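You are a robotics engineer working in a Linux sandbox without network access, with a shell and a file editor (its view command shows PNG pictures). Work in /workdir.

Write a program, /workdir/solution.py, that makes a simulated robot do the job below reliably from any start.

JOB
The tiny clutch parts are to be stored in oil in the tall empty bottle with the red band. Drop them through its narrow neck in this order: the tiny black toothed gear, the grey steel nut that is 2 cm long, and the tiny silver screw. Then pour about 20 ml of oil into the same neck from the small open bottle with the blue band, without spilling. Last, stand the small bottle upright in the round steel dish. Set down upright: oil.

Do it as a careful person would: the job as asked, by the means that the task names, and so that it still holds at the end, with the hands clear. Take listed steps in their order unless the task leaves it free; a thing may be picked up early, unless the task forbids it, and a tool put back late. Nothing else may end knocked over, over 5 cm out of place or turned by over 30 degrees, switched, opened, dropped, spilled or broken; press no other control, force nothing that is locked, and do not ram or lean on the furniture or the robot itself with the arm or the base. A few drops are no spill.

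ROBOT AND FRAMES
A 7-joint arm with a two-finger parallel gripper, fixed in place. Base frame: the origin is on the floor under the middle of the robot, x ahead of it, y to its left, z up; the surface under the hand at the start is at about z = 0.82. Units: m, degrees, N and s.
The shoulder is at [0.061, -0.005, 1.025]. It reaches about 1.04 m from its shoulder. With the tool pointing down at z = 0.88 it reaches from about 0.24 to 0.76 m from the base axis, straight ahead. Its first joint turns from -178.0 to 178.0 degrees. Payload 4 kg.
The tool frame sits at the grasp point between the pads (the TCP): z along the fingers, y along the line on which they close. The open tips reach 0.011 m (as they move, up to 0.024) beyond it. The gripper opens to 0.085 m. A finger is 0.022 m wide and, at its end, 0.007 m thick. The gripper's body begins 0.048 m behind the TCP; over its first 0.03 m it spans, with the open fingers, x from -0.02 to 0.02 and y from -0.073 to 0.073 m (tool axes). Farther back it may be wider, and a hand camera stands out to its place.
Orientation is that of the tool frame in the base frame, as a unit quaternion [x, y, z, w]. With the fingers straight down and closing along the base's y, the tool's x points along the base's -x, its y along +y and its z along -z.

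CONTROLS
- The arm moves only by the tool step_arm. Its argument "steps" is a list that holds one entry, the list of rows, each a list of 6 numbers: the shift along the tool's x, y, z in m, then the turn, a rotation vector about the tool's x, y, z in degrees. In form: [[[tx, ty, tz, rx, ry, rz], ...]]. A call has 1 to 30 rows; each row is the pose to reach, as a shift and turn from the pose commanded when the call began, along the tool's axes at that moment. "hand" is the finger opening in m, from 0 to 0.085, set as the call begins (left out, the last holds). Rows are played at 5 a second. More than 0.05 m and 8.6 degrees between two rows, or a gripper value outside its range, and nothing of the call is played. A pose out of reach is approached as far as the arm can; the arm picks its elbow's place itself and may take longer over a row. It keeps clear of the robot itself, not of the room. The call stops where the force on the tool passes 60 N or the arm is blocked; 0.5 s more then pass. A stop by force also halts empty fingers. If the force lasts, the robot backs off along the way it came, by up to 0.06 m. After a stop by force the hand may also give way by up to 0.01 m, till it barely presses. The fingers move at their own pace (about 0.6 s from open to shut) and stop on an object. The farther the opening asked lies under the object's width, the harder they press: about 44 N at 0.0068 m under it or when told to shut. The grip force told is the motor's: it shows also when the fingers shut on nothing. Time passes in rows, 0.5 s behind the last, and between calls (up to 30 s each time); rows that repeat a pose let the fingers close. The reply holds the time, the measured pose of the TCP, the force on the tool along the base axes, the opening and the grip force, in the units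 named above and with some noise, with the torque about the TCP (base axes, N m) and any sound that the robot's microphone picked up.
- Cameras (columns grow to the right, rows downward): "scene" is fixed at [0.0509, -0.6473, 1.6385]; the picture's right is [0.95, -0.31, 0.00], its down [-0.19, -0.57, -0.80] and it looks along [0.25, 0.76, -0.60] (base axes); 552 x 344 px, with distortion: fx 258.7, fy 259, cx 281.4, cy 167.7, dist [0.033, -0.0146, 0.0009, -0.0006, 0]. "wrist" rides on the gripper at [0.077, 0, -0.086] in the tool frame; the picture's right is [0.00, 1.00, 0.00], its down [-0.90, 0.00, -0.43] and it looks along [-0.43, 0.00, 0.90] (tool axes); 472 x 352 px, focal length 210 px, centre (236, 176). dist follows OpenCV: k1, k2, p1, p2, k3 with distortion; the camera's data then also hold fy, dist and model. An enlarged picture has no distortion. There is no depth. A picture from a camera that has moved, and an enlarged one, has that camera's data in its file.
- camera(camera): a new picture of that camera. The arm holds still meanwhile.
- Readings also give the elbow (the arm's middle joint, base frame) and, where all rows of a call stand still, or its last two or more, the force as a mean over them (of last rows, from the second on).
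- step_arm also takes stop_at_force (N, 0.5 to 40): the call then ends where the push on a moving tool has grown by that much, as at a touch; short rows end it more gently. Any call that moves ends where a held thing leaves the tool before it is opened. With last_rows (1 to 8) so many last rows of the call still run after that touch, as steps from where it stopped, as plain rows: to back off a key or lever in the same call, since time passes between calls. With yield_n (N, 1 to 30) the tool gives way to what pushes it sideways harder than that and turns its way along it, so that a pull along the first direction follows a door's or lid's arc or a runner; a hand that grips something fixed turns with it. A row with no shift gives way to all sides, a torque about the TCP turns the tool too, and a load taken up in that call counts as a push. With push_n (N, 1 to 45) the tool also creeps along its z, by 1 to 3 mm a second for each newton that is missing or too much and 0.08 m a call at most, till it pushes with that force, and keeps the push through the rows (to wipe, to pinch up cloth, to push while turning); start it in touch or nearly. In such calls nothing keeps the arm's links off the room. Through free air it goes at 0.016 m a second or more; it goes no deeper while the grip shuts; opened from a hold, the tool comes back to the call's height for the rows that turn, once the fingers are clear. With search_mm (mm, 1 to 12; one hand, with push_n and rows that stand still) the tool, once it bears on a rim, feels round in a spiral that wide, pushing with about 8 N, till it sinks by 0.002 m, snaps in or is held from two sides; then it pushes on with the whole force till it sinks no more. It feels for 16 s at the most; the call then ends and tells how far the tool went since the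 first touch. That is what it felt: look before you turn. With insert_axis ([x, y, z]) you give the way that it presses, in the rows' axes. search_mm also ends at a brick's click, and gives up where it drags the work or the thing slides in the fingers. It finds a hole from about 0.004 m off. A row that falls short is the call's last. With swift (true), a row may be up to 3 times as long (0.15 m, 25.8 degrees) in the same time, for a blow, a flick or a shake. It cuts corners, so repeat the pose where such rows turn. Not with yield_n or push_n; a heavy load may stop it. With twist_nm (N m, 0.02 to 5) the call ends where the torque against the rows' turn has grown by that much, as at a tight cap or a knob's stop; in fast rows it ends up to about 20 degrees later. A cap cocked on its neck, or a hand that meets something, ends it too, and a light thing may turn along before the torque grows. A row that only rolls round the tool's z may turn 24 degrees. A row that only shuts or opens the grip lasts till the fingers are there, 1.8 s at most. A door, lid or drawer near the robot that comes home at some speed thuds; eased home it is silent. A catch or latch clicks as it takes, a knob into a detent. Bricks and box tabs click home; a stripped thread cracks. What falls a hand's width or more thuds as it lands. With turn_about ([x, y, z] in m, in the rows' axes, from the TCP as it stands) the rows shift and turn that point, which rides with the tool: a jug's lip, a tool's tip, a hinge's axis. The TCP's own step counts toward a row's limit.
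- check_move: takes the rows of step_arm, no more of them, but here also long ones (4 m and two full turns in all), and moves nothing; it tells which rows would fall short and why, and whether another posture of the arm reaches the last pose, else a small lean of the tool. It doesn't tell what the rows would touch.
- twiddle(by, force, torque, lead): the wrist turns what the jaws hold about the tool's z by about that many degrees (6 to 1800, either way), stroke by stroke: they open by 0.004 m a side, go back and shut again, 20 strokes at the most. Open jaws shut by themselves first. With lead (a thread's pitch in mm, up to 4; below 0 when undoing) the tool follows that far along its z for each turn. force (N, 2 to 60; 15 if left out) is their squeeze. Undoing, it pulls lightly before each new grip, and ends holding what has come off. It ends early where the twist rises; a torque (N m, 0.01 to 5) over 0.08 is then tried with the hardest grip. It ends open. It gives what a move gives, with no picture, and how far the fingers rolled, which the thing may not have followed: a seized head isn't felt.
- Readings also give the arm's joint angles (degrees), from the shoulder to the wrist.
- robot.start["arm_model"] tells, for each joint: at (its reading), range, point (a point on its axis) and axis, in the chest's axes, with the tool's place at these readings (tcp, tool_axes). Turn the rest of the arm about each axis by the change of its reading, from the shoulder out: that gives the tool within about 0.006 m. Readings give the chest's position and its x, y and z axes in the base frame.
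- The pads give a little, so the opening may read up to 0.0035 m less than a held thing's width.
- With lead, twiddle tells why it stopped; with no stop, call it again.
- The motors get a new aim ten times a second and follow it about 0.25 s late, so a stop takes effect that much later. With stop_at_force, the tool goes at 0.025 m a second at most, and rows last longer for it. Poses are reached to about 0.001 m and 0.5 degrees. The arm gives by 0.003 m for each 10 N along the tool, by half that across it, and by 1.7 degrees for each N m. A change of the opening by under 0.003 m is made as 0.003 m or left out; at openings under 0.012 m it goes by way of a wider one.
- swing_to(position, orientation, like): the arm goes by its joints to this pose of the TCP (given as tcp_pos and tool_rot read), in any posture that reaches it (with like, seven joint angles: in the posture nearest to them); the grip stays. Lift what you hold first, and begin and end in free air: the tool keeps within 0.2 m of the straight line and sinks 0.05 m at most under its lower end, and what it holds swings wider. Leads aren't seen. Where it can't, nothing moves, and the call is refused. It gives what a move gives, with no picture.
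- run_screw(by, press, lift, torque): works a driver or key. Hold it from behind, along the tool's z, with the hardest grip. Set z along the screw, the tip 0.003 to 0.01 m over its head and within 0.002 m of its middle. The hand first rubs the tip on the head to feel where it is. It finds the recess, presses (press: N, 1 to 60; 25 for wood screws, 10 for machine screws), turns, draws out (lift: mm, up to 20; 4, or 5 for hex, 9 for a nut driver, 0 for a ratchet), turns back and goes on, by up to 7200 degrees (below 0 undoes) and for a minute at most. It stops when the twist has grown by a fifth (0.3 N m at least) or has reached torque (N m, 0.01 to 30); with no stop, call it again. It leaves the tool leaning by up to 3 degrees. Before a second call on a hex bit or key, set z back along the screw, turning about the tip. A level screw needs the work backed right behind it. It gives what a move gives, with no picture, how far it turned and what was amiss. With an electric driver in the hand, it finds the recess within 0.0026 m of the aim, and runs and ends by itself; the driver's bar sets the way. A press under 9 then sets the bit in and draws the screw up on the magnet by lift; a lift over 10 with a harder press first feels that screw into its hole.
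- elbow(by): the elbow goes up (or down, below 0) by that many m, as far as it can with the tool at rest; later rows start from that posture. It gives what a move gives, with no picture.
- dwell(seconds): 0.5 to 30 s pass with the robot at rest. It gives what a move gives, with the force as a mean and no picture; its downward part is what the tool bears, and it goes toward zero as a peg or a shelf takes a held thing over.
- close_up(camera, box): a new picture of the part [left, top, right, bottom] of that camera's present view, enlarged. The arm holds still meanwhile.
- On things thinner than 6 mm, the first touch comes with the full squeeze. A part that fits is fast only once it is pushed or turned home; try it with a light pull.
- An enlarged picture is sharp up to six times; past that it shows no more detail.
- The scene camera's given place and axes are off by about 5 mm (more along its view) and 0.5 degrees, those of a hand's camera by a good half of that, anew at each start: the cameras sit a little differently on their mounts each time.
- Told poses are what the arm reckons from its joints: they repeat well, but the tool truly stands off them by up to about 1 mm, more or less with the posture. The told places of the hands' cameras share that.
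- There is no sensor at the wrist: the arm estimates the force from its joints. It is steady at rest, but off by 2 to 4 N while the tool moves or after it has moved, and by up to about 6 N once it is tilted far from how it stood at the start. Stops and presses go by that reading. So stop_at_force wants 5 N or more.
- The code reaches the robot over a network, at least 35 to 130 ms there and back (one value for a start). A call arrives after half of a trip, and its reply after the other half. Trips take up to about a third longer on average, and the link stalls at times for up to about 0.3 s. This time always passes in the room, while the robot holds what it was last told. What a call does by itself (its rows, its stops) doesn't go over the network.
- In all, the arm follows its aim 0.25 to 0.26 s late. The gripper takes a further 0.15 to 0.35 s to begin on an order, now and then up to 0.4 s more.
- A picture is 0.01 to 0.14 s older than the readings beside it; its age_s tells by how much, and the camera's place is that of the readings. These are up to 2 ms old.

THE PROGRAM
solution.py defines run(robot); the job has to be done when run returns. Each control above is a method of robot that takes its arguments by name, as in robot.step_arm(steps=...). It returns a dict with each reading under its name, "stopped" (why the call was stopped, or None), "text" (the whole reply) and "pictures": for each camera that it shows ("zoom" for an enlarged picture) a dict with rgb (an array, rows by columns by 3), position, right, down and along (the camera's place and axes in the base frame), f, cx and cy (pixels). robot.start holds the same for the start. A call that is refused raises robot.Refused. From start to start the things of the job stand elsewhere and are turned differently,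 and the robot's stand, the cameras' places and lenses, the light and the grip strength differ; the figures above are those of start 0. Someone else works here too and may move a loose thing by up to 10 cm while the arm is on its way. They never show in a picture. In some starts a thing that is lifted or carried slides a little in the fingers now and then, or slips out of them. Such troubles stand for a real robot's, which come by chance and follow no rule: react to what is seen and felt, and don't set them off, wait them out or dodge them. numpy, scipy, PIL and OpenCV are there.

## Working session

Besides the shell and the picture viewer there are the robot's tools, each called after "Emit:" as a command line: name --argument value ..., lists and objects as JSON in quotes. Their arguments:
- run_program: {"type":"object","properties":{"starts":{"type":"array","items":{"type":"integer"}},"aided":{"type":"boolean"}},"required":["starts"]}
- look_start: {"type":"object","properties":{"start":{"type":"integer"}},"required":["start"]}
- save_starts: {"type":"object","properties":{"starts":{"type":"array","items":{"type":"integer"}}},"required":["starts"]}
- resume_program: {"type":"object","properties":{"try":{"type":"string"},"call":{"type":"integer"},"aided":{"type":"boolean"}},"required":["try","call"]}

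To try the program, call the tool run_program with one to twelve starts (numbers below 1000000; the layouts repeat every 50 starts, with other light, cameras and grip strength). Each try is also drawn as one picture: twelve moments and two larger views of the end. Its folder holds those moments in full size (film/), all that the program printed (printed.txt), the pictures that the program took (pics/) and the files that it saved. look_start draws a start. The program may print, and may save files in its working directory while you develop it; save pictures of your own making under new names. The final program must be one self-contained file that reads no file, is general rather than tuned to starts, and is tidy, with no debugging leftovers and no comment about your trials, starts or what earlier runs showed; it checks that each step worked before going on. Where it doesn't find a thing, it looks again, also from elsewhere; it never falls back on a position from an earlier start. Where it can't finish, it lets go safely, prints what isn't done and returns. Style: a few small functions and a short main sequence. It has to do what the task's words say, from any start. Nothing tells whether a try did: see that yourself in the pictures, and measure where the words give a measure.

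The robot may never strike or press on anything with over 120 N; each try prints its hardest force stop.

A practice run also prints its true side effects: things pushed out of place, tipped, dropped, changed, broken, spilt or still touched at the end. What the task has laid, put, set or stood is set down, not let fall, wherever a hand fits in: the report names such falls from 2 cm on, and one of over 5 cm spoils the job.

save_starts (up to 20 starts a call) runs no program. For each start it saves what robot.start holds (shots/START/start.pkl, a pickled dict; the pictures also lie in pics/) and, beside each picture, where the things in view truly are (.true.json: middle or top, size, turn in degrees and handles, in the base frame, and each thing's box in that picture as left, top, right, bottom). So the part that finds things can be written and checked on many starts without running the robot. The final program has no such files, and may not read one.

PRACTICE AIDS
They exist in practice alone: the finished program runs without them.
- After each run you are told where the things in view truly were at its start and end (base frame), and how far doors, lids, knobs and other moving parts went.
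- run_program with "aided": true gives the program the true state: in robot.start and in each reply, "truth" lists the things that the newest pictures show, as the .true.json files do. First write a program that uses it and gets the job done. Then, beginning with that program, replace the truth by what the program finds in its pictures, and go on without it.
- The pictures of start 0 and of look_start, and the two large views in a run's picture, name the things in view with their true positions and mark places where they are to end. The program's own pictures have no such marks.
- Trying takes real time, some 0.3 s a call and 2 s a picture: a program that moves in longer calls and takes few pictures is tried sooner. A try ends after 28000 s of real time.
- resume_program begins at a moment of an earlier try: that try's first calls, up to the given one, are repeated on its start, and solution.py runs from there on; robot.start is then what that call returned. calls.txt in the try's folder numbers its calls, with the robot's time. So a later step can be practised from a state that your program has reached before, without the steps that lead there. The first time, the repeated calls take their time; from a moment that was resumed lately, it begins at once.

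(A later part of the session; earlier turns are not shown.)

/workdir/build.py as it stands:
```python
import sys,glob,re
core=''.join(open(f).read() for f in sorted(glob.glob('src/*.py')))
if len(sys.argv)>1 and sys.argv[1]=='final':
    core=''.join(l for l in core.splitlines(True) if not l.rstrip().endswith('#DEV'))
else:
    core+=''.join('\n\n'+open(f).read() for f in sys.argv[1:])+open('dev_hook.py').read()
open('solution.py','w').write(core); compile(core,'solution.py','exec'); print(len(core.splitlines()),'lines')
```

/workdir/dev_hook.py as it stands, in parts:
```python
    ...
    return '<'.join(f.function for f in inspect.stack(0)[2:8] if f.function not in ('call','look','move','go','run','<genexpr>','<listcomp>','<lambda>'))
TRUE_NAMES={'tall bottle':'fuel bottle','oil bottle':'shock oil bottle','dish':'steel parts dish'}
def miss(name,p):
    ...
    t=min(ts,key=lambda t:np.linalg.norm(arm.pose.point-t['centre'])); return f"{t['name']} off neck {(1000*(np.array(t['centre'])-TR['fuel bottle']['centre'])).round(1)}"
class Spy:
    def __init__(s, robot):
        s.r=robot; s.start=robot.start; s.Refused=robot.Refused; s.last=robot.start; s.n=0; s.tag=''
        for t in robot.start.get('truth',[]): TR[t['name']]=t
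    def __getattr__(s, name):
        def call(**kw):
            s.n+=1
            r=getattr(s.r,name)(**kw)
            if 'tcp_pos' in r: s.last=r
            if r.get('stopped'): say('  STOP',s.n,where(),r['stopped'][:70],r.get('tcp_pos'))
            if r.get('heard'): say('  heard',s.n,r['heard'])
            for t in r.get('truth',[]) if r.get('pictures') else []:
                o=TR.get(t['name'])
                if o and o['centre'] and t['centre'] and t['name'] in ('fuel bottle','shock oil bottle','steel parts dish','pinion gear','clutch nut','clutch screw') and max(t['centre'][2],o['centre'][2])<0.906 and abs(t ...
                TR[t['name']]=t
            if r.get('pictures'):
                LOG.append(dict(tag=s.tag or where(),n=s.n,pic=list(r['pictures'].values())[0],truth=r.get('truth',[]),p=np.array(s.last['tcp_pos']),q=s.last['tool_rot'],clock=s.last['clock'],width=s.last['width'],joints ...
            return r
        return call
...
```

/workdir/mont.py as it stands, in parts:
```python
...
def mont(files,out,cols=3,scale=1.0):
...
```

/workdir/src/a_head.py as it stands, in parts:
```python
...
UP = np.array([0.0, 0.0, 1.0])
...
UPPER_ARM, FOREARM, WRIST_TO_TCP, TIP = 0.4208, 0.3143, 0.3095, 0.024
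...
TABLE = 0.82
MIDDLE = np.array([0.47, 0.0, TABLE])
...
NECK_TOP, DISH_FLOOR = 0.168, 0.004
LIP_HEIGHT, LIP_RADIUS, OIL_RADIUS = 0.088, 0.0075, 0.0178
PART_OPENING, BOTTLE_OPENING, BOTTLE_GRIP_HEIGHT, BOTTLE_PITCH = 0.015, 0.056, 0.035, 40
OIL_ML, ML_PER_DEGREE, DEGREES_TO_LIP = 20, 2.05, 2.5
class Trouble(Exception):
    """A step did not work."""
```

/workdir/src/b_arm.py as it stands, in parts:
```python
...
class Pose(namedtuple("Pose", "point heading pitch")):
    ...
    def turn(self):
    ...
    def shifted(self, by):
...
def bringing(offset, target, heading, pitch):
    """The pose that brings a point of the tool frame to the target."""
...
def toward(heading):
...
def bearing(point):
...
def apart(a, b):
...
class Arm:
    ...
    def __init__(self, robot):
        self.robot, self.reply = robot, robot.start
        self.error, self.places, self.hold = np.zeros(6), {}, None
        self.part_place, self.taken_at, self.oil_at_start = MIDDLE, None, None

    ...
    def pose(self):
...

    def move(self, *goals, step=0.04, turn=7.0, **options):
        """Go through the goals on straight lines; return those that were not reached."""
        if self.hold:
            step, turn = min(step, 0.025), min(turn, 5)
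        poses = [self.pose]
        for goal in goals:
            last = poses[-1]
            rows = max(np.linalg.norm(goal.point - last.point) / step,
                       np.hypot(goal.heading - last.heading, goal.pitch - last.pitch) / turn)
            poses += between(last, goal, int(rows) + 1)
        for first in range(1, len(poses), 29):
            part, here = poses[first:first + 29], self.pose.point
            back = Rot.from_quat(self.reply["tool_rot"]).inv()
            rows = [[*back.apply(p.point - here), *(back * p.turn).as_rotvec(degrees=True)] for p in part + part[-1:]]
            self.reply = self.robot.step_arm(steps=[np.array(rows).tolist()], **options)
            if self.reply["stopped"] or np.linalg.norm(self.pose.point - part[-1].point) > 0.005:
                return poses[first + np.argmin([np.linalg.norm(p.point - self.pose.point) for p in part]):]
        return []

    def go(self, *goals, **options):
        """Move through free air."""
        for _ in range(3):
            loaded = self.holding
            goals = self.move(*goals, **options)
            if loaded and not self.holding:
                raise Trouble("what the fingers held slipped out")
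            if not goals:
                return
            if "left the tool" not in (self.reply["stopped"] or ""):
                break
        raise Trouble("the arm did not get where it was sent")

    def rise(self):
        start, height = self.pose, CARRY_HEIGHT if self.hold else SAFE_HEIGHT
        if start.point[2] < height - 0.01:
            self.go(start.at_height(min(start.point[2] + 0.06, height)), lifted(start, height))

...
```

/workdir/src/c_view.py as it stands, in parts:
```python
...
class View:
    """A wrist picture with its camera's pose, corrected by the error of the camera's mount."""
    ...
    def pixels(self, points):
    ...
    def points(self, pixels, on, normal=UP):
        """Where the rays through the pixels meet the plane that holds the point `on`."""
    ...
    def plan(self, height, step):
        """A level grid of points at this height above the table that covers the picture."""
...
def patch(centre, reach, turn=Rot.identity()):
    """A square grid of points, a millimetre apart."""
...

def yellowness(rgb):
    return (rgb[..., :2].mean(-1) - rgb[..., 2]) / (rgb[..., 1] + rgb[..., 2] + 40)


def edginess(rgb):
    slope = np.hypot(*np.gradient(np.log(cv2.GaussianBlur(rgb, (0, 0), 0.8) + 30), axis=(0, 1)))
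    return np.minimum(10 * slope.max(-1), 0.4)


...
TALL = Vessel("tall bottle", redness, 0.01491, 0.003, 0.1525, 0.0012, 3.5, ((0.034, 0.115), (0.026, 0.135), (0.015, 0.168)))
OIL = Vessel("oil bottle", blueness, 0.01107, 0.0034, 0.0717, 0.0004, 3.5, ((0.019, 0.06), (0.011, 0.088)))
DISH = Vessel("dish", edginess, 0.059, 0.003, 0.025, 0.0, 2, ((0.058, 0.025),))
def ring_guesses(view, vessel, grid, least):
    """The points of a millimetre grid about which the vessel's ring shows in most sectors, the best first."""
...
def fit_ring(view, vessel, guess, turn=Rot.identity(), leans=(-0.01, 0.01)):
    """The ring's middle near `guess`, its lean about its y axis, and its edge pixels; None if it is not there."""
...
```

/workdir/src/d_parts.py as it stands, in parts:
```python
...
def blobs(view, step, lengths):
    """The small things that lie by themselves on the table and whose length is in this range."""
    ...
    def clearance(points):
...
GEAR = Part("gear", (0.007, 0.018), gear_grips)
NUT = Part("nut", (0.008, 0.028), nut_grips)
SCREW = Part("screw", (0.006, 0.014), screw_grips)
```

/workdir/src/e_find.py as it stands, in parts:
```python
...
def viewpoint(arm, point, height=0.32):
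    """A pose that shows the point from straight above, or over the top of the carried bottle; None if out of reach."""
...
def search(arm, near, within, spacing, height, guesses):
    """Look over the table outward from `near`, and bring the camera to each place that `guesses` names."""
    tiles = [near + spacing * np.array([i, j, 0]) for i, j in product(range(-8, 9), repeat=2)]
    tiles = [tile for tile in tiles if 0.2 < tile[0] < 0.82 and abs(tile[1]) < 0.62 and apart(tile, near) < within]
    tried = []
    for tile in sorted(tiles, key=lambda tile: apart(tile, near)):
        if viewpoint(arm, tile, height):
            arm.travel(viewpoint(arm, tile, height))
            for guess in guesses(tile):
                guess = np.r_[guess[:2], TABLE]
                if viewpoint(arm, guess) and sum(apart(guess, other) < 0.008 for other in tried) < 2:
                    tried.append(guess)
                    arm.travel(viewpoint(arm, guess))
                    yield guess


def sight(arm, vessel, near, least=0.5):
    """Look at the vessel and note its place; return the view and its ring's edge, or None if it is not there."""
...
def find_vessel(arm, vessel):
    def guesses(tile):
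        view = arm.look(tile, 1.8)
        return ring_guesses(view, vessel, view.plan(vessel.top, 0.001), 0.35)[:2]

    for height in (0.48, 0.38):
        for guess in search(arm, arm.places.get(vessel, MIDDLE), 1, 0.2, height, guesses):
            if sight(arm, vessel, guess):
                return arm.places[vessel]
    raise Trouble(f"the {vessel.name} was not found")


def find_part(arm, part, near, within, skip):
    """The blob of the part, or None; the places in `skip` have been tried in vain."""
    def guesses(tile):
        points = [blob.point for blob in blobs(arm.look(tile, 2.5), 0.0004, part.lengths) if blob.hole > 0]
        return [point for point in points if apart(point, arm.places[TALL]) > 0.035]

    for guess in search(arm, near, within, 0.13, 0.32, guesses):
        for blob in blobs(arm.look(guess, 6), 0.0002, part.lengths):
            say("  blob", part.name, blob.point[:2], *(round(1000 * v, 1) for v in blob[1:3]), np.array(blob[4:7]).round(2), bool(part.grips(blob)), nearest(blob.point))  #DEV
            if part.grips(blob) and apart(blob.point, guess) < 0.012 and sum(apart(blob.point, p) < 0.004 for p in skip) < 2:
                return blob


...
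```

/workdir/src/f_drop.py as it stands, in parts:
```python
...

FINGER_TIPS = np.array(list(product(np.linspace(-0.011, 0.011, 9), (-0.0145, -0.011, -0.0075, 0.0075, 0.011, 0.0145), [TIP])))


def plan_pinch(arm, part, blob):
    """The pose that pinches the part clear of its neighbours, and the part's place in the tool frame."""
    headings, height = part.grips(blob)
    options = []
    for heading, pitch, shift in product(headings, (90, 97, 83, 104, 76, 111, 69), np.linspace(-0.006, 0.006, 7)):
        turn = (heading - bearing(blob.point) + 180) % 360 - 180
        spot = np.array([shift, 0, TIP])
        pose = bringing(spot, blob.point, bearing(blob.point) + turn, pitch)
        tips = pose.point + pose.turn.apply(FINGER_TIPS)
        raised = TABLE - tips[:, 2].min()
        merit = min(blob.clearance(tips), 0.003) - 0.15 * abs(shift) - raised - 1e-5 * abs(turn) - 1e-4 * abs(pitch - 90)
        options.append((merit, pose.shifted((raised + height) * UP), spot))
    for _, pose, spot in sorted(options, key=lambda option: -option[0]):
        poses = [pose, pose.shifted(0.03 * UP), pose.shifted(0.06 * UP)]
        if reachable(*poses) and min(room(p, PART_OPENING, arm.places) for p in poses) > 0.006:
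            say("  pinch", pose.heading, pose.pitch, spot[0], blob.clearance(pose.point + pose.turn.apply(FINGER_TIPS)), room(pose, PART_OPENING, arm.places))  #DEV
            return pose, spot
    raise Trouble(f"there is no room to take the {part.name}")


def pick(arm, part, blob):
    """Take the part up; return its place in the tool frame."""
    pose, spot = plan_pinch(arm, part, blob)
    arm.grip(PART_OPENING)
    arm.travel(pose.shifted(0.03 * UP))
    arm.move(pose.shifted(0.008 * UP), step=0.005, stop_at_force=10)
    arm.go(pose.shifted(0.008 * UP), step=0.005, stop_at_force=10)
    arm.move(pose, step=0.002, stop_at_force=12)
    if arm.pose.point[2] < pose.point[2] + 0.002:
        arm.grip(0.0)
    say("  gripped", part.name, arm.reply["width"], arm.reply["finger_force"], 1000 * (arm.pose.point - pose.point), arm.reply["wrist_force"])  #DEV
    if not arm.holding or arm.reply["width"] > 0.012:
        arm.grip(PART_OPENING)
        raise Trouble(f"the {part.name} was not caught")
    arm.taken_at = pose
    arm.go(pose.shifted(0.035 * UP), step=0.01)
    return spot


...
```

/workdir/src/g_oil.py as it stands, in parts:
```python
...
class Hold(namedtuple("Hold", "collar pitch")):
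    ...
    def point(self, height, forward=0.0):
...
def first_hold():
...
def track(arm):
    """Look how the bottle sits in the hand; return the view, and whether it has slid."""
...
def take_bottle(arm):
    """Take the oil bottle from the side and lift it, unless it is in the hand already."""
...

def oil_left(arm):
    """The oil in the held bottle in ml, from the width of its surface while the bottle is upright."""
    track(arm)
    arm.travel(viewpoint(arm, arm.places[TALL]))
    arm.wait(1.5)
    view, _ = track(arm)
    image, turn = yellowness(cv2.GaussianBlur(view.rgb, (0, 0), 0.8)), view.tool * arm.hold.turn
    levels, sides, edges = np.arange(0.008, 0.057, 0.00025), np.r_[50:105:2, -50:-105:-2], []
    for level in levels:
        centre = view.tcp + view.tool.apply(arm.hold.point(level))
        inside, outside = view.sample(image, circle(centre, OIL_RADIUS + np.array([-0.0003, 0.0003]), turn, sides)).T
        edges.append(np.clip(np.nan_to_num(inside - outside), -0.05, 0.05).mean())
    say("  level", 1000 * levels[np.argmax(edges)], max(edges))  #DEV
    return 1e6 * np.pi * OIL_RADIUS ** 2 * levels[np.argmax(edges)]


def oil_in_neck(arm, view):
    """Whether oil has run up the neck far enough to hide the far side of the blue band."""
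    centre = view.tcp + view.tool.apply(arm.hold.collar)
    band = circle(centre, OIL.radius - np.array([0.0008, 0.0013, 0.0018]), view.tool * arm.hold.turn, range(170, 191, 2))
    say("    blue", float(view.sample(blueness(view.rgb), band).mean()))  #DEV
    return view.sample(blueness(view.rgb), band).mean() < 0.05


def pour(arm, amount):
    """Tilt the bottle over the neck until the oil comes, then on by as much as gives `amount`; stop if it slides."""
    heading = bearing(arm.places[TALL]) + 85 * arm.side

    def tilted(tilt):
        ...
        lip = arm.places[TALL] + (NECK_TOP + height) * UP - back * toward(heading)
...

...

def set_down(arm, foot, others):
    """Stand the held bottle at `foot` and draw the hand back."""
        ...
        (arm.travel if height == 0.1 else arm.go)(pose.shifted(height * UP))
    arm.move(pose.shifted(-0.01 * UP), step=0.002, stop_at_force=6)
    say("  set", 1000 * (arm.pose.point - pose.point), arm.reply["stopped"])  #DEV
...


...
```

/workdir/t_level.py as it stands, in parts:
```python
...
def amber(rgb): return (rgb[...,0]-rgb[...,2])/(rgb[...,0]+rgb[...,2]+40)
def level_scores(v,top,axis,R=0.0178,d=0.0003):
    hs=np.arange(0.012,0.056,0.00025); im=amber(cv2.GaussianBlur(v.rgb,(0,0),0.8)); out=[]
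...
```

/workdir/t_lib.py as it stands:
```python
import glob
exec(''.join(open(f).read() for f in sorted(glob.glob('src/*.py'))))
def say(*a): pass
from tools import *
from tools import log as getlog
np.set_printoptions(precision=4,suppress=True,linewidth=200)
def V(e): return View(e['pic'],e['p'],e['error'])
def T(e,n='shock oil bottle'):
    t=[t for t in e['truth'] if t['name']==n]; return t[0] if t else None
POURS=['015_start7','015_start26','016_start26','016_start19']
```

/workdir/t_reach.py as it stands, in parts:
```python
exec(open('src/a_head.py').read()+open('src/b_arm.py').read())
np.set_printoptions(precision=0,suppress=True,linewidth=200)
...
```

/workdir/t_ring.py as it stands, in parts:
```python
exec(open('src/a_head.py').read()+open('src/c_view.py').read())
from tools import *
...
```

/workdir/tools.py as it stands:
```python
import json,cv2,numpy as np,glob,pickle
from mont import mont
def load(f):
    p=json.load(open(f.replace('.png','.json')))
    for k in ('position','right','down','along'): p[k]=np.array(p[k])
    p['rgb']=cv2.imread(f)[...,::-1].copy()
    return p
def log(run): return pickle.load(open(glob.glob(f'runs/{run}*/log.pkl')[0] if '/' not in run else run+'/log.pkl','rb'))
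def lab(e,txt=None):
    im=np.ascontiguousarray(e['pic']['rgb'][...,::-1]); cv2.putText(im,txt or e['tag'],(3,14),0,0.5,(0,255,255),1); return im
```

```bash
cd /workdir && cat > t_off.py <<'E'
from t_lib import *
import time
ERR=pickle.load(open('err.pkl','rb'))
for r in ERR:
    L=getlog('runs/'+r); out=[r[4:]]
    for ves,name,tag in ((DISH,'steel parts dish','steel parts dish'),(TALL,'fuel bottle','calib'),(OIL,'shock oil bottle','shock oil bottle')):
        P=np.array([T(e,name) for e in L if T(e,name) and T(e,name)['centre']][0]['centre']); tr=fl=0
        for e in L:
            if e['tag']=='survey':
                v=View(e['pic'],e['p'],ERR[r]); g=ring_guesses(v,ves,v.plan(ves.top,0.001),0.2)
                for p,s in zip(g,v.scores):
                    if apart(p,P)<0.01: tr=max(tr,s)
                    else: fl=max(fl,s)
        e=[e for e in L if e['tag']==tag][0]; v=View(e['pic'],e['p'],ERR[r]); top=np.r_[P[:2],TABLE+ves.top]
        t=time.time(); g=ring_guesses(v,ves,patch(top,ves.radius+0.025),0.1); f=fit_ring(v,ves,g[0]); t=time.time()-t
        out.append(f"| {tr:.2f}/{fl:.2f} top {v.scores[0]:.2f} e{1000*apart(g[0],P):.1f} n{len(f[2]) if f else 0} e{1000*apart(v.points(v.pixels(f[0]),top),P) if f else -1:.1f} {t:.2f}s")
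    print(*out)
    for e in L:
        if e['tag'].startswith('top'):
            v=View(e['pic'],e['p'],ERR[r]); t=T(e,e['tag'][4:])
            for b in blobs(v,0.0002,(0.006,0.028)):
                if t and t['centre'] and apart(b.point,t['centre'])<0.006 and r[-1] in '578': print('    ',e['tag'],(1000*np.array(b[1:3])).round(1),np.array(b[4:7]).round(2),[bool(p.grips(b)) for p in (GEAR,NUT,SCREW)],round(1000*apart(b.point,t['centre']),1))
E
python t_off.py
```

```text
start0 | 0.89/0.35 top 1.01 e0.0 n66 e0.4 0.10s | 0.78/0.38 top 0.98 e0.1 n81 e0.5 0.05s | 1.01/0.58 top 1.01 e0.1 n90 e0.4 0.04s
start1 | 0.94/0.44 top 1.01 e1.0 n70 e0.6 0.10s | 0.63/0.46 top 0.81 e0.1 n82 e0.8 0.05s | 1.01/0.42 top 0.91 e0.9 n90 e0.6 0.04s
start3 | 0.87/0.50 top 1.01 e0.0 n64 e0.2 0.09s | 0.81/0.44 top 1.01 e0.1 n81 e0.2 0.05s | 1.01/0.56 top 1.01 e0.1 n90 e0.2 0.04s
start5 | 0.87/0.36 top 1.01 e1.0 n65 e0.7 0.09s | 0.80/0.37 top 0.98 e1.1 n75 e0.6 0.05s | 1.01/0.47 top 1.01 e0.9 n90 e0.5 0.04s
     top pinion gear [9.8 9. ] [1.66 0.93 0.29] [True, False, False] 0.6
     top clutch nut [11.3 10.1] [1.49 0.03 1.06] [False, True, False] 1.0
     top clutch screw [8.9 6. ] [1.85 0.04 1.07] [False, False, True] 1.4
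start6 | 0.69/0.44 top 1.01 e1.4 n63 e0.9 0.10s | 0.76/0.52 top 0.97 e0.1 n83 e0.4 0.05s | 1.01/0.48 top 1.01 e0.1 n90 e0.4 0.04s
start7 | 0.90/0.43 top 1.01 e1.4 n64 e0.5 0.10s | 0.72/0.59 top 0.95 e1.1 n72 e0.6 0.05s | 1.01/0.47 top 1.01 e0.9 n90 e0.7 0.04s
     top pinion gear [9.6 8.4] [1.67 0.95 0.24] [True, False, False] 1.1
     top clutch nut [10.5 10.4] [1.55 0.04 1.07] [False, True, False] 0.7
     top clutch screw [8.4 5.4] [1.61 0.03 1.02] [False, False, True] 1.5
start8 | 0.76/0.43 top 1.01 e1.0 n57 e1.0 0.10s | 0.48/0.39 top 0.79 e1.1 n70 e0.8 0.05s | 0.85/0.64 top 1.01 e1.3 n90 e1.2 0.04s
     top pinion gear [9.5 9.2] [1.51 0.78 0.22] [True, False, False] 1.0
     top clutch nut [10.8 10.2] [1.45 0.07 1.11] [False, True, False] 0.7
     top clutch screw [9.  5.8] [1.46 0.02 1.  ] [False, False, True] 1.2
start9 | 0.85/0.43 top 1.01 e0.0 n62 e0.3 0.10s | 0.69/0.60 top 0.97 e0.1 n77 e0.3 0.06s | 1.01/0.54 top 1.01 e0.1 n90 e0.2 0.04s
start13 | 0.95/0.43 top 1.01 e1.0 n67 e0.8 0.10s | 0.84/0.39 top 0.95 e0.1 n76 e0.4 0.05s | 1.01/0.54 top 1.01 e0.1 n90 e0.5 0.04s
start19 | 0.70/0.39 top 1.01 e1.0 n57 e0.9 0.10s | 0.74/0.51 top 1.01 e1.1 n76 e0.9 0.06s | 1.01/0.52 top 1.01 e0.9 n90 e0.9 0.04s
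```

```bash
cd /workdir && cat > t_track.py <<'E'
from t_lib import *
import t_lib,time
OUT=[]
def say(*a): OUT.append(a)
t_lib.say=say; t_lib.true_tilt=lambda:0
class Fake(Arm):
    def __init__(s): s.hold=first_hold(); s.places={TALL:MIDDLE}
    def set(s,e): s.e=e; s.reply=dict(tcp_pos=e['p'],tool_rot=e['q'],width=e['width'],finger_force=30)
    def look(s,*a): return V(s.e)
    def travel(s,*a): pass
    def wait(s,*a): pass
if __name__=='__main__':
  for r in POURS:
    a=Fake(); print(r); line=[]
    for e in getlog('runs/'+r):
        if e['width']<0.04 and 'neck' not in e['tag']:
            a.set(e); t=time.time()
            try: v,slid=track(a)
            except Trouble: print('  lost',e['tag']); continue
            t=time.time()-t; o=OUT[-1]
            if slid or e['tag'] in('p76','p84'): print('  ',e['tag'],o[1][:2].round(2),o[2].round(1),round(o[3],1),o[4],slid,'tilt',round(a.pose.pitch-a.hold.pitch,1),T(e)['tilt'],round(t,2))
            if e['tag'][0]=='p' and 68<=int(e['tag'][1:])<82: oil_in_neck(a,v); line.append(f"{T(e)['tilt']}:{OUT[-1][1]:.2f}")
            if e['tag'][:5]=='level': oil_left(a); print('     ',e['tag'],round(OUT[-1][1],1),round(float(OUT[-1][2]),3))
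    print(*line)
E
python t_track.py
```

```text
015_start7
   gripped [1.01 0.23] [ 27.8  -0.5 -25.2] 41.6 90 True tilt 0.6 0 0.04
      level0 dish 46.8 0.049
      level0 mat 46.5 0.05
   p76 [1.01 0.25] [ 27.7  -0.4 -25.1] 40.4 83 False tilt 76.5 76 0.04
   p84 [0.8  0.32] [ 27.7  -0.4 -25. ] 39.5 68 False tilt 84.4 84 0.04
      level1 dish 34.5 0.04
      level1 mat 34.5 0.04
68:0.28 69:0.27 70:0.27 71:0.26 72:0.26 73:0.26 74:0.26 75:0.26 76:0.25 77:0.25 78:0.23 79:0.21 80:0.07 81:-0.40
015_start26
   gripped [1.01 0.24] [ 26.1  -0.5 -25.2] 41.7 90 True tilt 0.4 0 0.04
      level0 dish 50.5 0.04
      level0 mat 51.3 0.03
   p60 [1.01 0.24] [ 29.9  -0.4 -22.7] 39.6 90 True tilt 62.4 62 0.04
   p76 [0.84 0.4 ] [ 29.9  -0.4 -22.6] 39.6 76 False tilt 78.3 78 0.04
   level1 dish [1.01 0.25] [ 29.6  -0.3 -20.5] 35.9 90 True tilt 5.8 6 0.04
      level1 dish 46.0 0.025
      level1 mat 45.8 0.02
   set [1.01 0.23] [ 30.2  -0.3 -14.3] 28.1 90 True tilt 14.1 16 0.04
70:0.28 71:0.29 72:0.28 73:0.27 74:0.27 75:0.08 76:-0.11 77:-0.44 78:-0.39 79:-0.43 80:-0.42 81:-0.45
016_start26
   gripped [1.01 0.25] [ 26.6  -0.3 -25.3] 41.5 90 True tilt 0.5 0 0.04
      level0 dish 37.0 0.032
      level0 mat 51.5 0.028
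   t40 [1.01 0.23] [ 22.9  -0.3 -24.3] 38.7 90 True tilt 43.3 42 0.04
   p76 [0.84 0.44] [ 22.7  -0.3 -24.1] 39.2 79 False tilt 79.3 78 0.04
   p84 [0.77 0.54] [ 22.7  -0.3 -24. ] 37.7 71 False tilt 87.6 87 0.04
      level1 dish 26.3 0.041
   level1 mat [1.01 0.23] [ 24.1  -0.3 -22.9] 35.6 90 True tilt 6.5 7 0.04
      level1 mat 33.3 0.029
70:0.28 71:0.28 72:0.27 73:0.27 74:0.27 75:0.26 76:0.23 77:-0.35 78:-0.52 79:-0.42 80:-0.37 81:-0.41 83:-0.44 83:-0.44
016_start19
   gripped [1.01 0.23] [ 25.9   0.  -24.7] 41.6 90 True tilt 0.4 0 0.04
      level0 dish 50.3 0.045
      level0 mat 50.8 0.042
   p76 [1.01 0.24] [ 25.9  -0.1 -24.6] 40.4 90 False tilt 76.3 76 0.04
   p84 [0.78 0.24] [ 25.8  -0.1 -24.5] 41.1 73 False tilt 84.4 84 0.04
      level1 dish 37.0 0.031
      level1 mat 37.5 0.032
68:0.28 69:0.28 70:0.28 71:0.27 73:0.27 73:0.27 75:0.26 75:0.26 76:0.25 78:-0.45 78:-0.38 79:-0.33 80:-0.32 81:-0.34
```

```bash
cd /workdir && python - <<'E'
s=open('src/g_oil.py').read()
a=s.index('def oil_left('); b=s.index('def oil_in_neck(')
level=s[a:b]; s=s[:a]+s[b:]
a=s.index('def pour(arm, amount)'); b=s.index('def set_down(')
s=s[:a]+'''def tilt_to(arm, heading, *tilts):
    """Tilt the held bottle with its lip over the tall bottle's neck."""
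    poses = []
    for tilt in tilts:
        back = np.interp(tilt, [0, 40], [0.03, 0.003])
        height = np.interp(tilt, [0, 40, 60, 90], [0.085, 0.04, 0.015, 0.006])
        lip = arm.places[TALL] + (NECK_TOP + height) * UP - back * toward(heading)
        poses.append(bringing(arm.hold.point(LIP_HEIGHT, LIP_RADIUS), lip, heading, arm.hold.pitch + tilt))
    arm.go(*poses, step=0.02, turn=4)


def dose(arm, heading, tilt):
    """Tilt on until oil shows in the neck, then by as much again as lets the asked amount run out."""
    while arm.last_tilt is None:
        view, slid = track(arm)
        if not slid and oil_in_neck(arm, view):
            arm.last_tilt = tilt + DEGREES_TO_LIP + OIL_ML / ML_PER_DEGREE
            say("  onset", tilt, arm.last_tilt)  #DEV
        elif tilt > 95:
            raise Trouble("no oil comes")
        tilt += -4 if slid else 1
        tilt_to(arm, heading, tilt)
    for tilt in [*np.arange(tilt + 1, arm.last_tilt), *[arm.last_tilt] * 5, *[arm.last_tilt - DEGREES_TO_LIP - 4] * 2]:
        track(arm)
        tilt_to(arm, heading, tilt)
    if oil_in_neck(arm, track(arm)[0]):
        raise Trouble("too little oil has run out")


def pour_oil(arm):
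    take_bottle(arm)
    arm.travel(viewpoint(arm, arm.places[TALL]))
    if not sight(arm, TALL, arm.places[TALL], 0.3):
        find_vessel(arm, TALL)
    level(arm)  #DEV
    heading = bearing(arm.places[TALL]) + 85 * arm.side
    try:
        for tilt in (0, 20, 40, 52, 62):
            track(arm)
            tilt_to(arm, heading, tilt)
            aim = arm.places[TALL]
            if tilt >= 40 and not (sight(arm, TALL, aim, 0.3) and apart(aim, arm.places[TALL]) < 0.004):
                raise Trouble("the tall bottle is not where it was")
        dose(arm, heading, tilt)
    finally:
        if arm.holding:
            tilt_to(arm, heading, *(tilt for tilt in (60, 40) if tilt < arm.pose.pitch - arm.hold.pitch), 0)
    level(arm)  #DEV


'''+s[b:]
open('src/g_oil.py','w').write(s)
s=open('src/b_arm.py').read().replace('self.oil_at_start','self.last_tilt'); open('src/b_arm.py','w').write(s)
s=open('src/c_view.py').read()
a=s.index('def yellowness('); b=s.index('def edginess('); yel=s[a:b]; open('src/c_view.py','w').write(s[:a]+s[b:])
level=level.replace('def oil_left','def level').replace('''    say("  level", 1000 * levels[np.argmax(edges)], max(edges))  #DEV
    return 1e6 * np.pi * OIL_RADIUS ** 2 * levels[np.argmax(edges)]''','''    edges=np.array(edges); k=np.flatnonzero(edges>0.6*edges.max())[-1]
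    while k>0 and edges[k-1]>=edges[k]: k-=1
    say("LEVEL", 1000 * levels[np.argmax(edges)], float(max(edges)), 'outer', 1000*levels[k])''')
s=open('dev_hook.py').read().replace("class Spy:","OIL_RADIUS=0.0178\n"+yel+level+"class Spy:"); open('dev_hook.py','w').write(s)
s=open('src/a_head.py').read().replace("LIP_HEIGHT, LIP_RADIUS, OIL_RADIUS = 0.088, 0.0075, 0.0178","LIP_HEIGHT, LIP_RADIUS = 0.088, 0.0075"); open('src/a_head.py','w').write(s)
E
python build.py
```

```text
920 lines
```

Emit:
run_program --starts '[0]' --aided true

```text
start 0: the program ran to its end; ended at 431 s after 276 calls; force stops 0; side effects: none; picture: runs/017_start0/film.png
truly, at the start (base frame, m): fuel bottle middle [0.377, -0.053, 0.904], turned -76.0 degrees; shock oil bottle middle [0.348, 0.44, 0.864], turned 131.0 degrees; steel parts dish middle [0.549, -0.203, 0.832], turned -93.0 degrees; front foam wheel middle [0.616, 0.273, 0.85], turned -57.0 degrees; exhaust coupler middle [0.655, 0.215, 0.833], turned -90.0 degrees; front left suspension arm middle [0.652, 0.289, 0.841], turned to -0.0 degrees (shut 0.0, open 4.0); front belt pulley middle [0.671, 0.237, 0.842], turned to 1.4 degrees (shut 0.0, open 360.0); exhaust coupler middle [0.668, 0.2, 0.833], turned -90.0 degrees; exhaust coupler middle [0.681, 0.183, 0.833], turned -90.0 degrees
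truly, at the end (base frame, m): fuel bottle middle [0.377, -0.053, 0.904], turned -76.0 degrees; shock oil bottle middle [0.348, 0.44, 0.864], turned 131.0 degrees; steel parts dish middle [0.549, -0.203, 0.832], turned -93.0 degrees; tank lid middle [0.751, 0.245, 0.877], turned to -0.0 degrees (shut 0.0, open 85.0); front right tie rod middle [0.739, 0.313, 0.849], turned to 0.0 degrees (shut -20.0, open 20.0); front right steering knuckle middle [0.743, 0.355, 0.85], turned to -0.0 degrees (shut -18.0, open 18.0); front foam wheel middle [0.751, 0.36, 0.85], turned -57.0 degrees; body mount middle [0.793, 0.302, 0.857], turned 46.0 degrees; front right suspension arm middle [0.725, 0.336, 0.841], turned to -0.0 degrees (shut 0.0, open 4.0); small cross wrench middle [0.775, 0.416, 0.862], turned -137.0 degrees; igniter lead middle [0.815, 0.367, 0.864], turned -53.0 degrees; spare mesh wheel middle [0.883, 0.288, 0.905], turned -82.0 degrees; fuel tank middle [0.75, 0.232, 0.861], turned -57.0 degrees; glow igniter middle [0.844, 0.323, 0.865], turned -144.0 degrees; model car middle [0.742, 0.228, 0.88], turned -57.0 degrees; battery box lid middle [0.718, 0.21, 0.86], turned -57.0 degrees
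truly, parts that move: front left suspension arm turns from 0 (shut) to 4 (open) degrees: -0 at the start, -0 to 0.2 on the way, -0 at the end; front belt pulley turns from 0 (shut) to 360 (open) degrees: 1.4 at the start, 1.4 to 2.6 on the way, 2.6 at the end; rear belt pulley turns from 0 (shut) to 360 (open) degrees: 1.9 at the start, 1.9 to 1.9 on the way, 1.9 at the end; rear left suspension arm turns from 0 (shut) to 4 (open) degrees: -0 at the start, -0 to -0 on the way, -0 at the end; brake lever turns from 0 (shut) to 25 (open) degrees: -0 at the start, -0 to -0 on the way, -0 at the end; tank lid turns from 0 (shut) to 85 (open) degrees: -0 at the start, -0 to -0 on the way, -0 at the end; spur gear turns from 0 (shut) to 360 (open) degrees: 1.9 at the start, 1.9 to 1.9 on the way, 1.9 at the end; rear right suspension arm turns from 0 (shut) to 4 (open) degrees: -0 at the start, -0 to -0 on the way, -0 at the end
Stopped, as the arm did not get where it was sent. Not done: drop in the nut, drop in the screw, pour the oil, stand the oil bottle in the dish.
```

```bash
cd /workdir; cut -c1-200 runs/017_start0/log.txt | head -70
```

```text
STEP find the bottles and the dish 0
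  sight tall bottle [1.0066] 90 [2.8 0.8]
  sight tall bottle [0.9185] 60 [4.2 0.6]
  sight tall bottle [0.8251] 78 [0.9 5.3]
  sight tall bottle [1.0067] 90 [0.4 3.5]
  sight tall bottle [1.0072] 90 [2.9 0.9]
  sight tall bottle [1.007] 90 [ 0.8 -2.3]
  sight tall bottle [0.7906] 85 [ 0.7 -4.4]
calibration [-2.6502  0.5184 -4.9636 -0.7132  0.8067  1.2765] 0.1116 6
  sight tall bottle [1.0059] 90 [-0.3  0.5]
  no sight oil bottle []
  no sight oil bottle []
  no sight oil bottle []
  sight oil bottle [1.0081] 90 [-0.6 -0. ]
  sight dish [1.0055] 0 [0.  0.6]
STEP drop in the gear 104.1
  blob gear [ 0.2524 -0.0406] 7.6 7.5 [1.66 0.01 0.52] False fuel bottle 125.2
  blob gear [ 0.2203 -0.1597] 9.8 7.6 [2.11 0.01 0.55] False fuel bottle 189.5
  blob gear [ 0.4935 -0.2036] 7.6 5.3 [1.1  0.08 0.97] False steel parts dish 55.5
  blob gear [ 0.5037 -0.1699] 15.8 3.8 [1.11 0.08 0.91] False steel parts dish 56.1
  blob gear [0.5796 0.1677] 9 5.8 [1.63 0.05 1.11] False clutch screw 1.7
  blob gear [0.6539 0.1399] 9.3 8.6 [1.7  0.79 0.21] True pinion gear 0.9
  pinch -45 90 0 0.00131814 0.2407
  STOP 95 pick<store_part<attempt stopped in row 7: the force on the tool changed by as much as was aske [0.6551, 0.1401, 0.8583]
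  gripped gear 0.0153 0 [ 1.1736  0.1961 11.3   ] [-1.2, 1.2, -0.7]
  trouble the gear was not caught
  blob gear [0.5797 0.1676] 9.2 6.4 [1.7  0.06 1.07] False clutch screw 1.7
  blob gear [0.6536 0.1402] 9.5 8.8 [1.69 0.87 0.23] True pinion gear 1.2
  pinch -40 90 0.002 0.0018781398 0.241
  gripped gear 0 34.2 [ 0.0156 -0.6602 -0.4   ] [-1.4, 0.7, -1.0]
  trouble the gear was not caught
  MOVED 113 pinion gear [0.654, 0.139, 0.824] [0.622, 0.089, 0.824]
  MOVED 113 clutch nut [0.669, 0.155, 0.83] [0.673, 0.159, 0.83]
  blob gear [0.5794 0.1677] 8.8 6.2 [1.55 0.03 1.07] False clutch screw 1.8
  blob gear [0.6211 0.0899] 10.2 9.5 [1.56 0.84 0.36] True pinion gear 1.2
  pinch 10 90 0 0.022672558 0.1844
  gripped gear 0.0085 43.7 [-0.1216 -0.4533 -0.5   ] [-0.9, 0.6, -0.5]
  sight tall bottle [0.8369] 83 [-0.2  0.6]
  drop 0.0085 pinion gear off neck [ 0.  1. 90.]
  heard 131 thud
  blob gear [ 0.1735 -0.1215] 7.4 5.2 [2.33 0.07 1.  ] False fuel bottle 214.7
  blob gear [ 0.2052 -0.066 ] 7.8 8 [1.89 0.01 0.52] False fuel bottle 172.3
  blob gear [ 0.2282 -0.0286] 7.8 7.6 [1.87 0.01 0.51] False pinion gear 150.6
STEP drop in the nut 239.6
  blob nut [0.5796 0.1677] 9 6 [1.61 0.05 1.03] False clutch screw 1.7
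  blob nut [0.6733 0.1598] 10 10.1 [1.55 0.07 1.06] True clutch nut 0.9
  pinch -20 90 0.006 0.00191814 0.2456
  gripped nut 0.0143 0.1 [1.2788 1.112  7.6   ] [-2.3, -1.8, 16.2]
  trouble the nut was not caught
TROUBLE the arm did not get where it was sent <module><_run_code<_run_module_as_main
  blob nut [0.5798 0.1675] 9 5.4 [1.77 0.05 1.05] False clutch screw 1.5
  blob nut [0.6732 0.1599] 9.6 10.2 [1.55 0.04 1.04] True clutch nut 1.0
  pinch -20 90 0.006 0.0020375198 0.2456
  gripped nut 0.015 0.5 [1.209  0.5047 7.8   ] [-4.4, 0.9, 18.3]
  trouble the nut was not caught
TROUBLE the arm did not get where it was sent <module><_run_code<_run_module_as_main
  blob nut [0.5797 0.1679] 8.9 6 [1.69 0.05 1.03] False clutch screw 1.9
  blob nut [0.6735 0.1597] 9.7 10.1 [1.57 0.04 1.06] True clutch nut 0.9
  pinch -15 90 0.006 0.0020787597 0.2455
  gripped nut 0.0143 0 [1.1394 0.912  7.8   ] [-4.5, -1.3, 17.2]
  trouble the nut was not caught
TROUBLE the arm did not get where it was sent <module><_run_code<_run_module_as_main
  blob nut [0.5798 0.1679] 8.8 6.2 [1.61 0.05 1.04] False clutch screw 1.9
  blob nut [0.6733 0.1601] 9.5 10.3 [1.6  0.04 1.07] True clutch nut 1.1
  pinch -20 90 0.006 0.0023175196 0.2456
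  STOP 199 pick<store_part<attempt stopped in row 7: the force on the tool changed by as much as was aske [0.6682, 0.1624, 0.8601]
  gripped nut 0.0143 0 [ 0.5439  0.276  10.6   ] [-3.4, -0.7, 3.0]
  trouble the nut was not caught
  blob nut [0.5802 0.1677] 9 5.6 [1.66 0.03 1.03] False clutch screw 1.7
  blob nut [0.6732 0.1599] 9.7 10.4 [1.56 0.04 1.05] True clutch nut 0.9
```

```bash
cd /workdir && python - <<'E'
from t_lib import *
L=getlog('runs/017_start0')
print([(e['n'],e['tag'][:9],e['p'][:2].round(2).tolist(),round(e['pic']['f']/209.5)) for e in L if 40<e['n']<165])
ims=[lab(e,f"{e['n']} {e['p'][:2].round(2)}") for e in L if e['p'][0]<0.3 and 50<e['n']<165][:12]
mont(ims,'m.png',4,0.9)
E
```

```text
[(42, 'guesses<s', [0.61, -0.18], 2), (44, 'guesses<s', [0.61, 0.18], 2), (46, 'sight<fin', [0.59, 0.27], 3), (48, 'guesses<s', [0.43, -0.36], 2), (50, 'guesses<s', [0.43, 0.36], 2), (52, 'sight<fin', [0.31, 0.38], 3), (54, 'guesses<s', [0.39, 0.0], 2), (56, 'guesses<s', [0.61, 0.0], 2), (58, 'sight<fin', [0.48, -0.17], 2), (60, 'guesses<s', [0.39, -0.0], 2), (62, 'guesses<s', [0.26, 0.0], 2), (64, 'find_part', [0.2, -0.04], 6), (66, 'guesses<s', [0.4, -0.11], 2), (68, 'guesses<s', [0.4, 0.11], 2), (70, 'guesses<s', [0.52, -0.0], 2), (72, 'find_part', [0.59, -0.07], 6), (74, 'guesses<s', [0.27, -0.1], 2), (76, 'find_part', [0.21, -0.1], 6), (78, 'guesses<s', [0.27, 0.1], 2), (80, 'guesses<s', [0.53, -0.11], 2), (82, 'find_part', [0.42, -0.15], 6), (84, 'guesses<s', [0.53, 0.11], 2), (86, 'find_part', [0.51, 0.14], 6), (88, 'find_part', [0.55, 0.22], 6), (90, 'find_part', [0.58, 0.12], 6), (99, 'guesses<s', [0.58, 0.12], 2), (101, 'find_part', [0.51, 0.14], 6), (103, 'find_part', [0.58, 0.12], 6), (113, 'guesses<s', [0.58, 0.12], 2), (115, 'find_part', [0.51, 0.14],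 6), (117, 'find_part', [0.55, 0.08], 6), (127, 'sight<dro', [0.38, -0.05], 3), (130, 'drop<stor', [0.38, -0.05], 4), (134, 'guesses<s', [0.3, -0.04], 2), (136, 'guesses<s', [0.17, -0.03], 2), (138, 'find_part', [0.14, -0.05], 6), (140, 'find_part', [0.16, -0.02], 6), (142, 'guesses<s', [0.31, -0.14], 2), (144, 'guesses<s', [0.3, 0.06], 2), (146, 'guesses<s', [0.43, -0.04], 2), (148, 'guesses<s', [0.55, 0.08], 2), (150, 'find_part', [0.51, 0.14], 6), (152, 'find_part', [0.6, 0.14], 6), (162, 'guesses<s', [0.6, 0.14], 2), (164, 'find_part', [0.51, 0.14], 6)]
```

View /workdir/m.png

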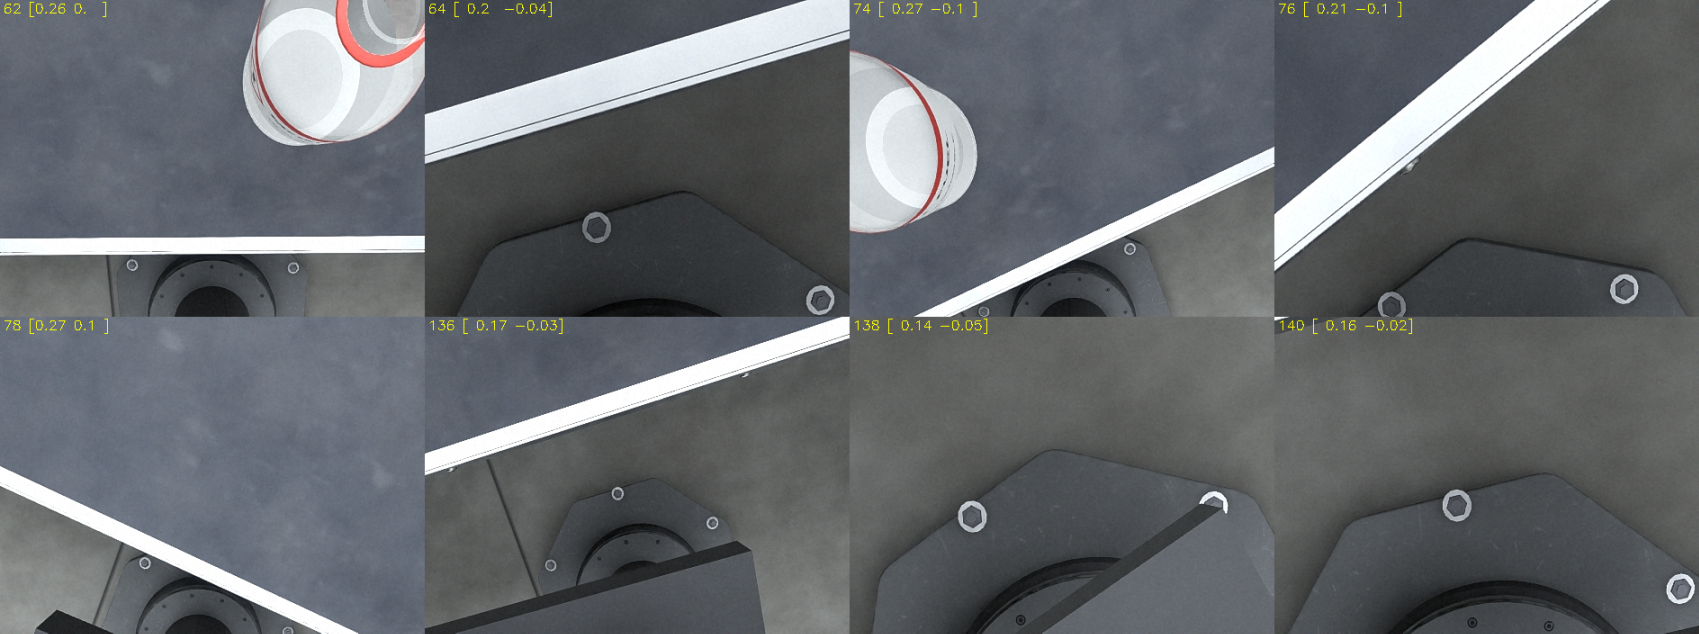

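```bash
cd /workdir && python - <<'E'
s=open('src/b_arm.py').read()
s=s.replace('''    def move(self, *goals, step=0.04, turn=7.0, **options):
        """Go through the goals on straight lines; return those that were not reached."""''','''    def play(self, goals, step=0.04, turn=7.0, **options):
        """Go through the goals on straight lines; return the poses that were not reached."""''')
a=s.index('    def go(self'); b=s.index('    def rise(')
s=s[:a]+'''    def go(self, *goals, **options):
        """Move through free air, or with stop_at_force until something is touched."""
        for _ in range(3):
            loaded = self.holding
            goals = self.play(goals, **options)
            if loaded and not self.holding:
                raise Trouble("what the fingers held slipped out")
            stop = self.reply["stopped"] or ""
            if not goals or "stop_at_force" in options and "left the tool" not in stop:
                return
            if stop and "left the tool" not in stop:
                break
        raise Trouble("the arm did not get where it was sent")

'''+s[b:]
open('src/b_arm.py','w').write(s)
s=open('src/f_drop.py').read()
a=s.index('FINGER_TIPS ='); b=s.index('def plan_pinch')
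s=s[:a]+'''FINGER_TIPS = np.array(list(product(np.linspace(-0.011, 0.011, 9), (-0.0145, -0.011, -0.0075, 0.0075, 0.011, 0.0145), [TIP])))
FINGER_BACKS = np.array(list(product(np.linspace(-0.008, 0.008, 5), (-0.023, -0.019, 0.019, 0.023), [TIP - 0.01])))


'''+s[b:]
s=s.replace('''        merit = min(blob.clearance(tips), 0.003) - 0.15 * abs(shift) - raised - 1e-5 * abs(turn) - 1e-4 * abs(pitch - 90)
''','''        gap = min(blob.clearance(tips), blob.clearance(pose.point + pose.turn.apply(FINGER_BACKS)), 0.003)
        merit = gap - 0.15 * abs(shift) - raised - 1e-5 * abs(turn) - 1e-4 * abs(pitch - 90)
''')
s=s.replace("blob.clearance(pose.point + pose.turn.apply(FINGER_TIPS)),","*(round(1000 * float(blob.clearance(pose.point + pose.turn.apply(f))), 1) for f in (FINGER_TIPS, FINGER_BACKS)),")
a=s.index('    arm.move(pose.shifted(0.008'); b=s.index('    if arm.pose.point[2] <')
s=s[:a]+"    arm.go(pose, step=0.003, stop_at_force=7)\n"+s[b:]
s=s.replace('arm.move(','arm.go(')
open('src/f_drop.py','w').write(s)
s=open('src/g_oil.py').read().replace('arm.move(','arm.go('); open('src/g_oil.py','w').write(s)
s=open('src/e_find.py').read()
s=s.replace("0.2 < tile[0] < 0.82","0.27 < tile[0] < 0.82").replace("if viewpoint(arm, guess) and sum(","if guess[0] > 0.23 and viewpoint(arm, guess) and sum(").replace("apart(blob.point, guess) < 0.012","apart(blob.point, guess) < 0.008")
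s=s.replace("view.plan(vessel.top, 0.001), 0.35)[:2]","view.plan(vessel.top, 0.001), least)[:2]").replace("for height in (0.48, 0.38):","for height, least in ((0.48, 0.55), (0.38, 0.3)):").replace(" if blob.hole > 0]","]")
open('src/e_find.py','w').write(s)
E
cat > t_plan.py <<'E'
from t_lib import *
import t_lib,time
t_lib.say=lambda *a:print('   ',*[round(float(x),4) if not isinstance(x,str) else x for x in a])
ERR=pickle.load(open('err.pkl','rb'))
class A: pass
for r in ERR:
    L=getlog('runs/'+r); a=A(); get=lambda n:np.array([T(e,n) for e in L if T(e,n) and T(e,n)['centre']][0]['centre'][:2]+[TABLE])
    a.places={TALL:get('fuel bottle'),OIL:get('shock oil bottle'),DISH:get('steel parts dish')}; print(r)
    for e in L:
        if e['tag'].startswith('top'):
            v=View(e['pic'],e['p'],ERR[r]); t=T(e,e['tag'][4:]); part={'g':GEAR,'n':NUT,'s':SCREW}[e['tag'].split()[-1][0]]
            for b in blobs(v,0.0002,part.lengths):
                if t and t['centre'] and apart(b.point,t['centre'])<0.006:
                    t0=time.time(); print(part.name,end=''); plan_pinch(a,part,b)
print(time.time()-t0)
E
python t_plan.py
```

```text
012_start0
gear      pinch -15.0 90.0 0.006 0.8 2.1 0.242
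nut      pinch -30.0 90.0 0.004 3.1 -0.4 0.2459
screw      pinch 1.8267 90.0 0.0 16.6 17.3 0.2063
012_start1
gear      pinch -15.0 90.0 0.006 0.8 2.1 0.0957
nut      pinch -30.0 90.0 0.002 0.4 -0.6 0.1068
screw      pinch -2.8268 90.0 0.0 19.4 20.0 0.0336
012_start3
gear      pinch -10.0 90.0 0.006 0.9 3.9 0.1432
nut      pinch -30.0 90.0 0.004 2.2 -0.6 0.1539
screw      pinch 1.2644 90.0 0.0 18.9 20.4 0.0699
012_start5
gear      pinch -15.0 90.0 0.006 1.0 2.3 0.1535
nut      pinch -25.0 90.0 0.004 3.4 -0.3 0.1739
screw      pinch -2.5128 90.0 0.0 18.7 19.3 0.0987
012_start6
gear      pinch -15.0 90.0 0.006 0.6 2.1 0.076
nut      pinch -30.0 90.0 0.006 2.6 -0.3 0.0829
screw      pinch -0.1937 90.0 0.0 18.0 18.9 0.008
012_start7
gear      pinch -10.0 90.0 0.006 0.9 4.3 0.1666
nut      pinch -30.0 90.0 0.004 3.0 -0.6 0.1831
screw      pinch -1.0465 90.0 0.0 21.0 22.8 0.1388
012_start8
gear      pinch -15.0 90.0 0.006 0.6 2.2 0.0594
nut      pinch -25.0 90.0 0.006 4.6 0.2 0.075
screw      pinch -0.8068 97.0 0.0 19.4 20.0 0.0104
012_start9
gear      pinch -10.0 90.0 0.006 0.8 3.8 0.136
nut      pinch -30.0 90.0 0.002 0.4 -0.9 0.1424
screw      pinch 3.2131 90.0 0.0 21.9 24.2 0.0705
012_start13
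gear      pinch -15.0 90.0 0.006 0.6 2.1 0.109
nut      pinch -25.0 90.0 0.006 3.9 -0.3 0.1219
screw      pinch -0.4782 90.0 0.0 20.3 22.4 0.0444
012_start19
gear      pinch -15.0 90.0 0.006 0.6 2.2 0.1441
nut      pinch -30.0 90.0 0.004 2.4 -0.4 0.1469
screw      pinch -0.2288 90.0 0.0 13.5 14.4 0.0801
0.008528709411621094
```

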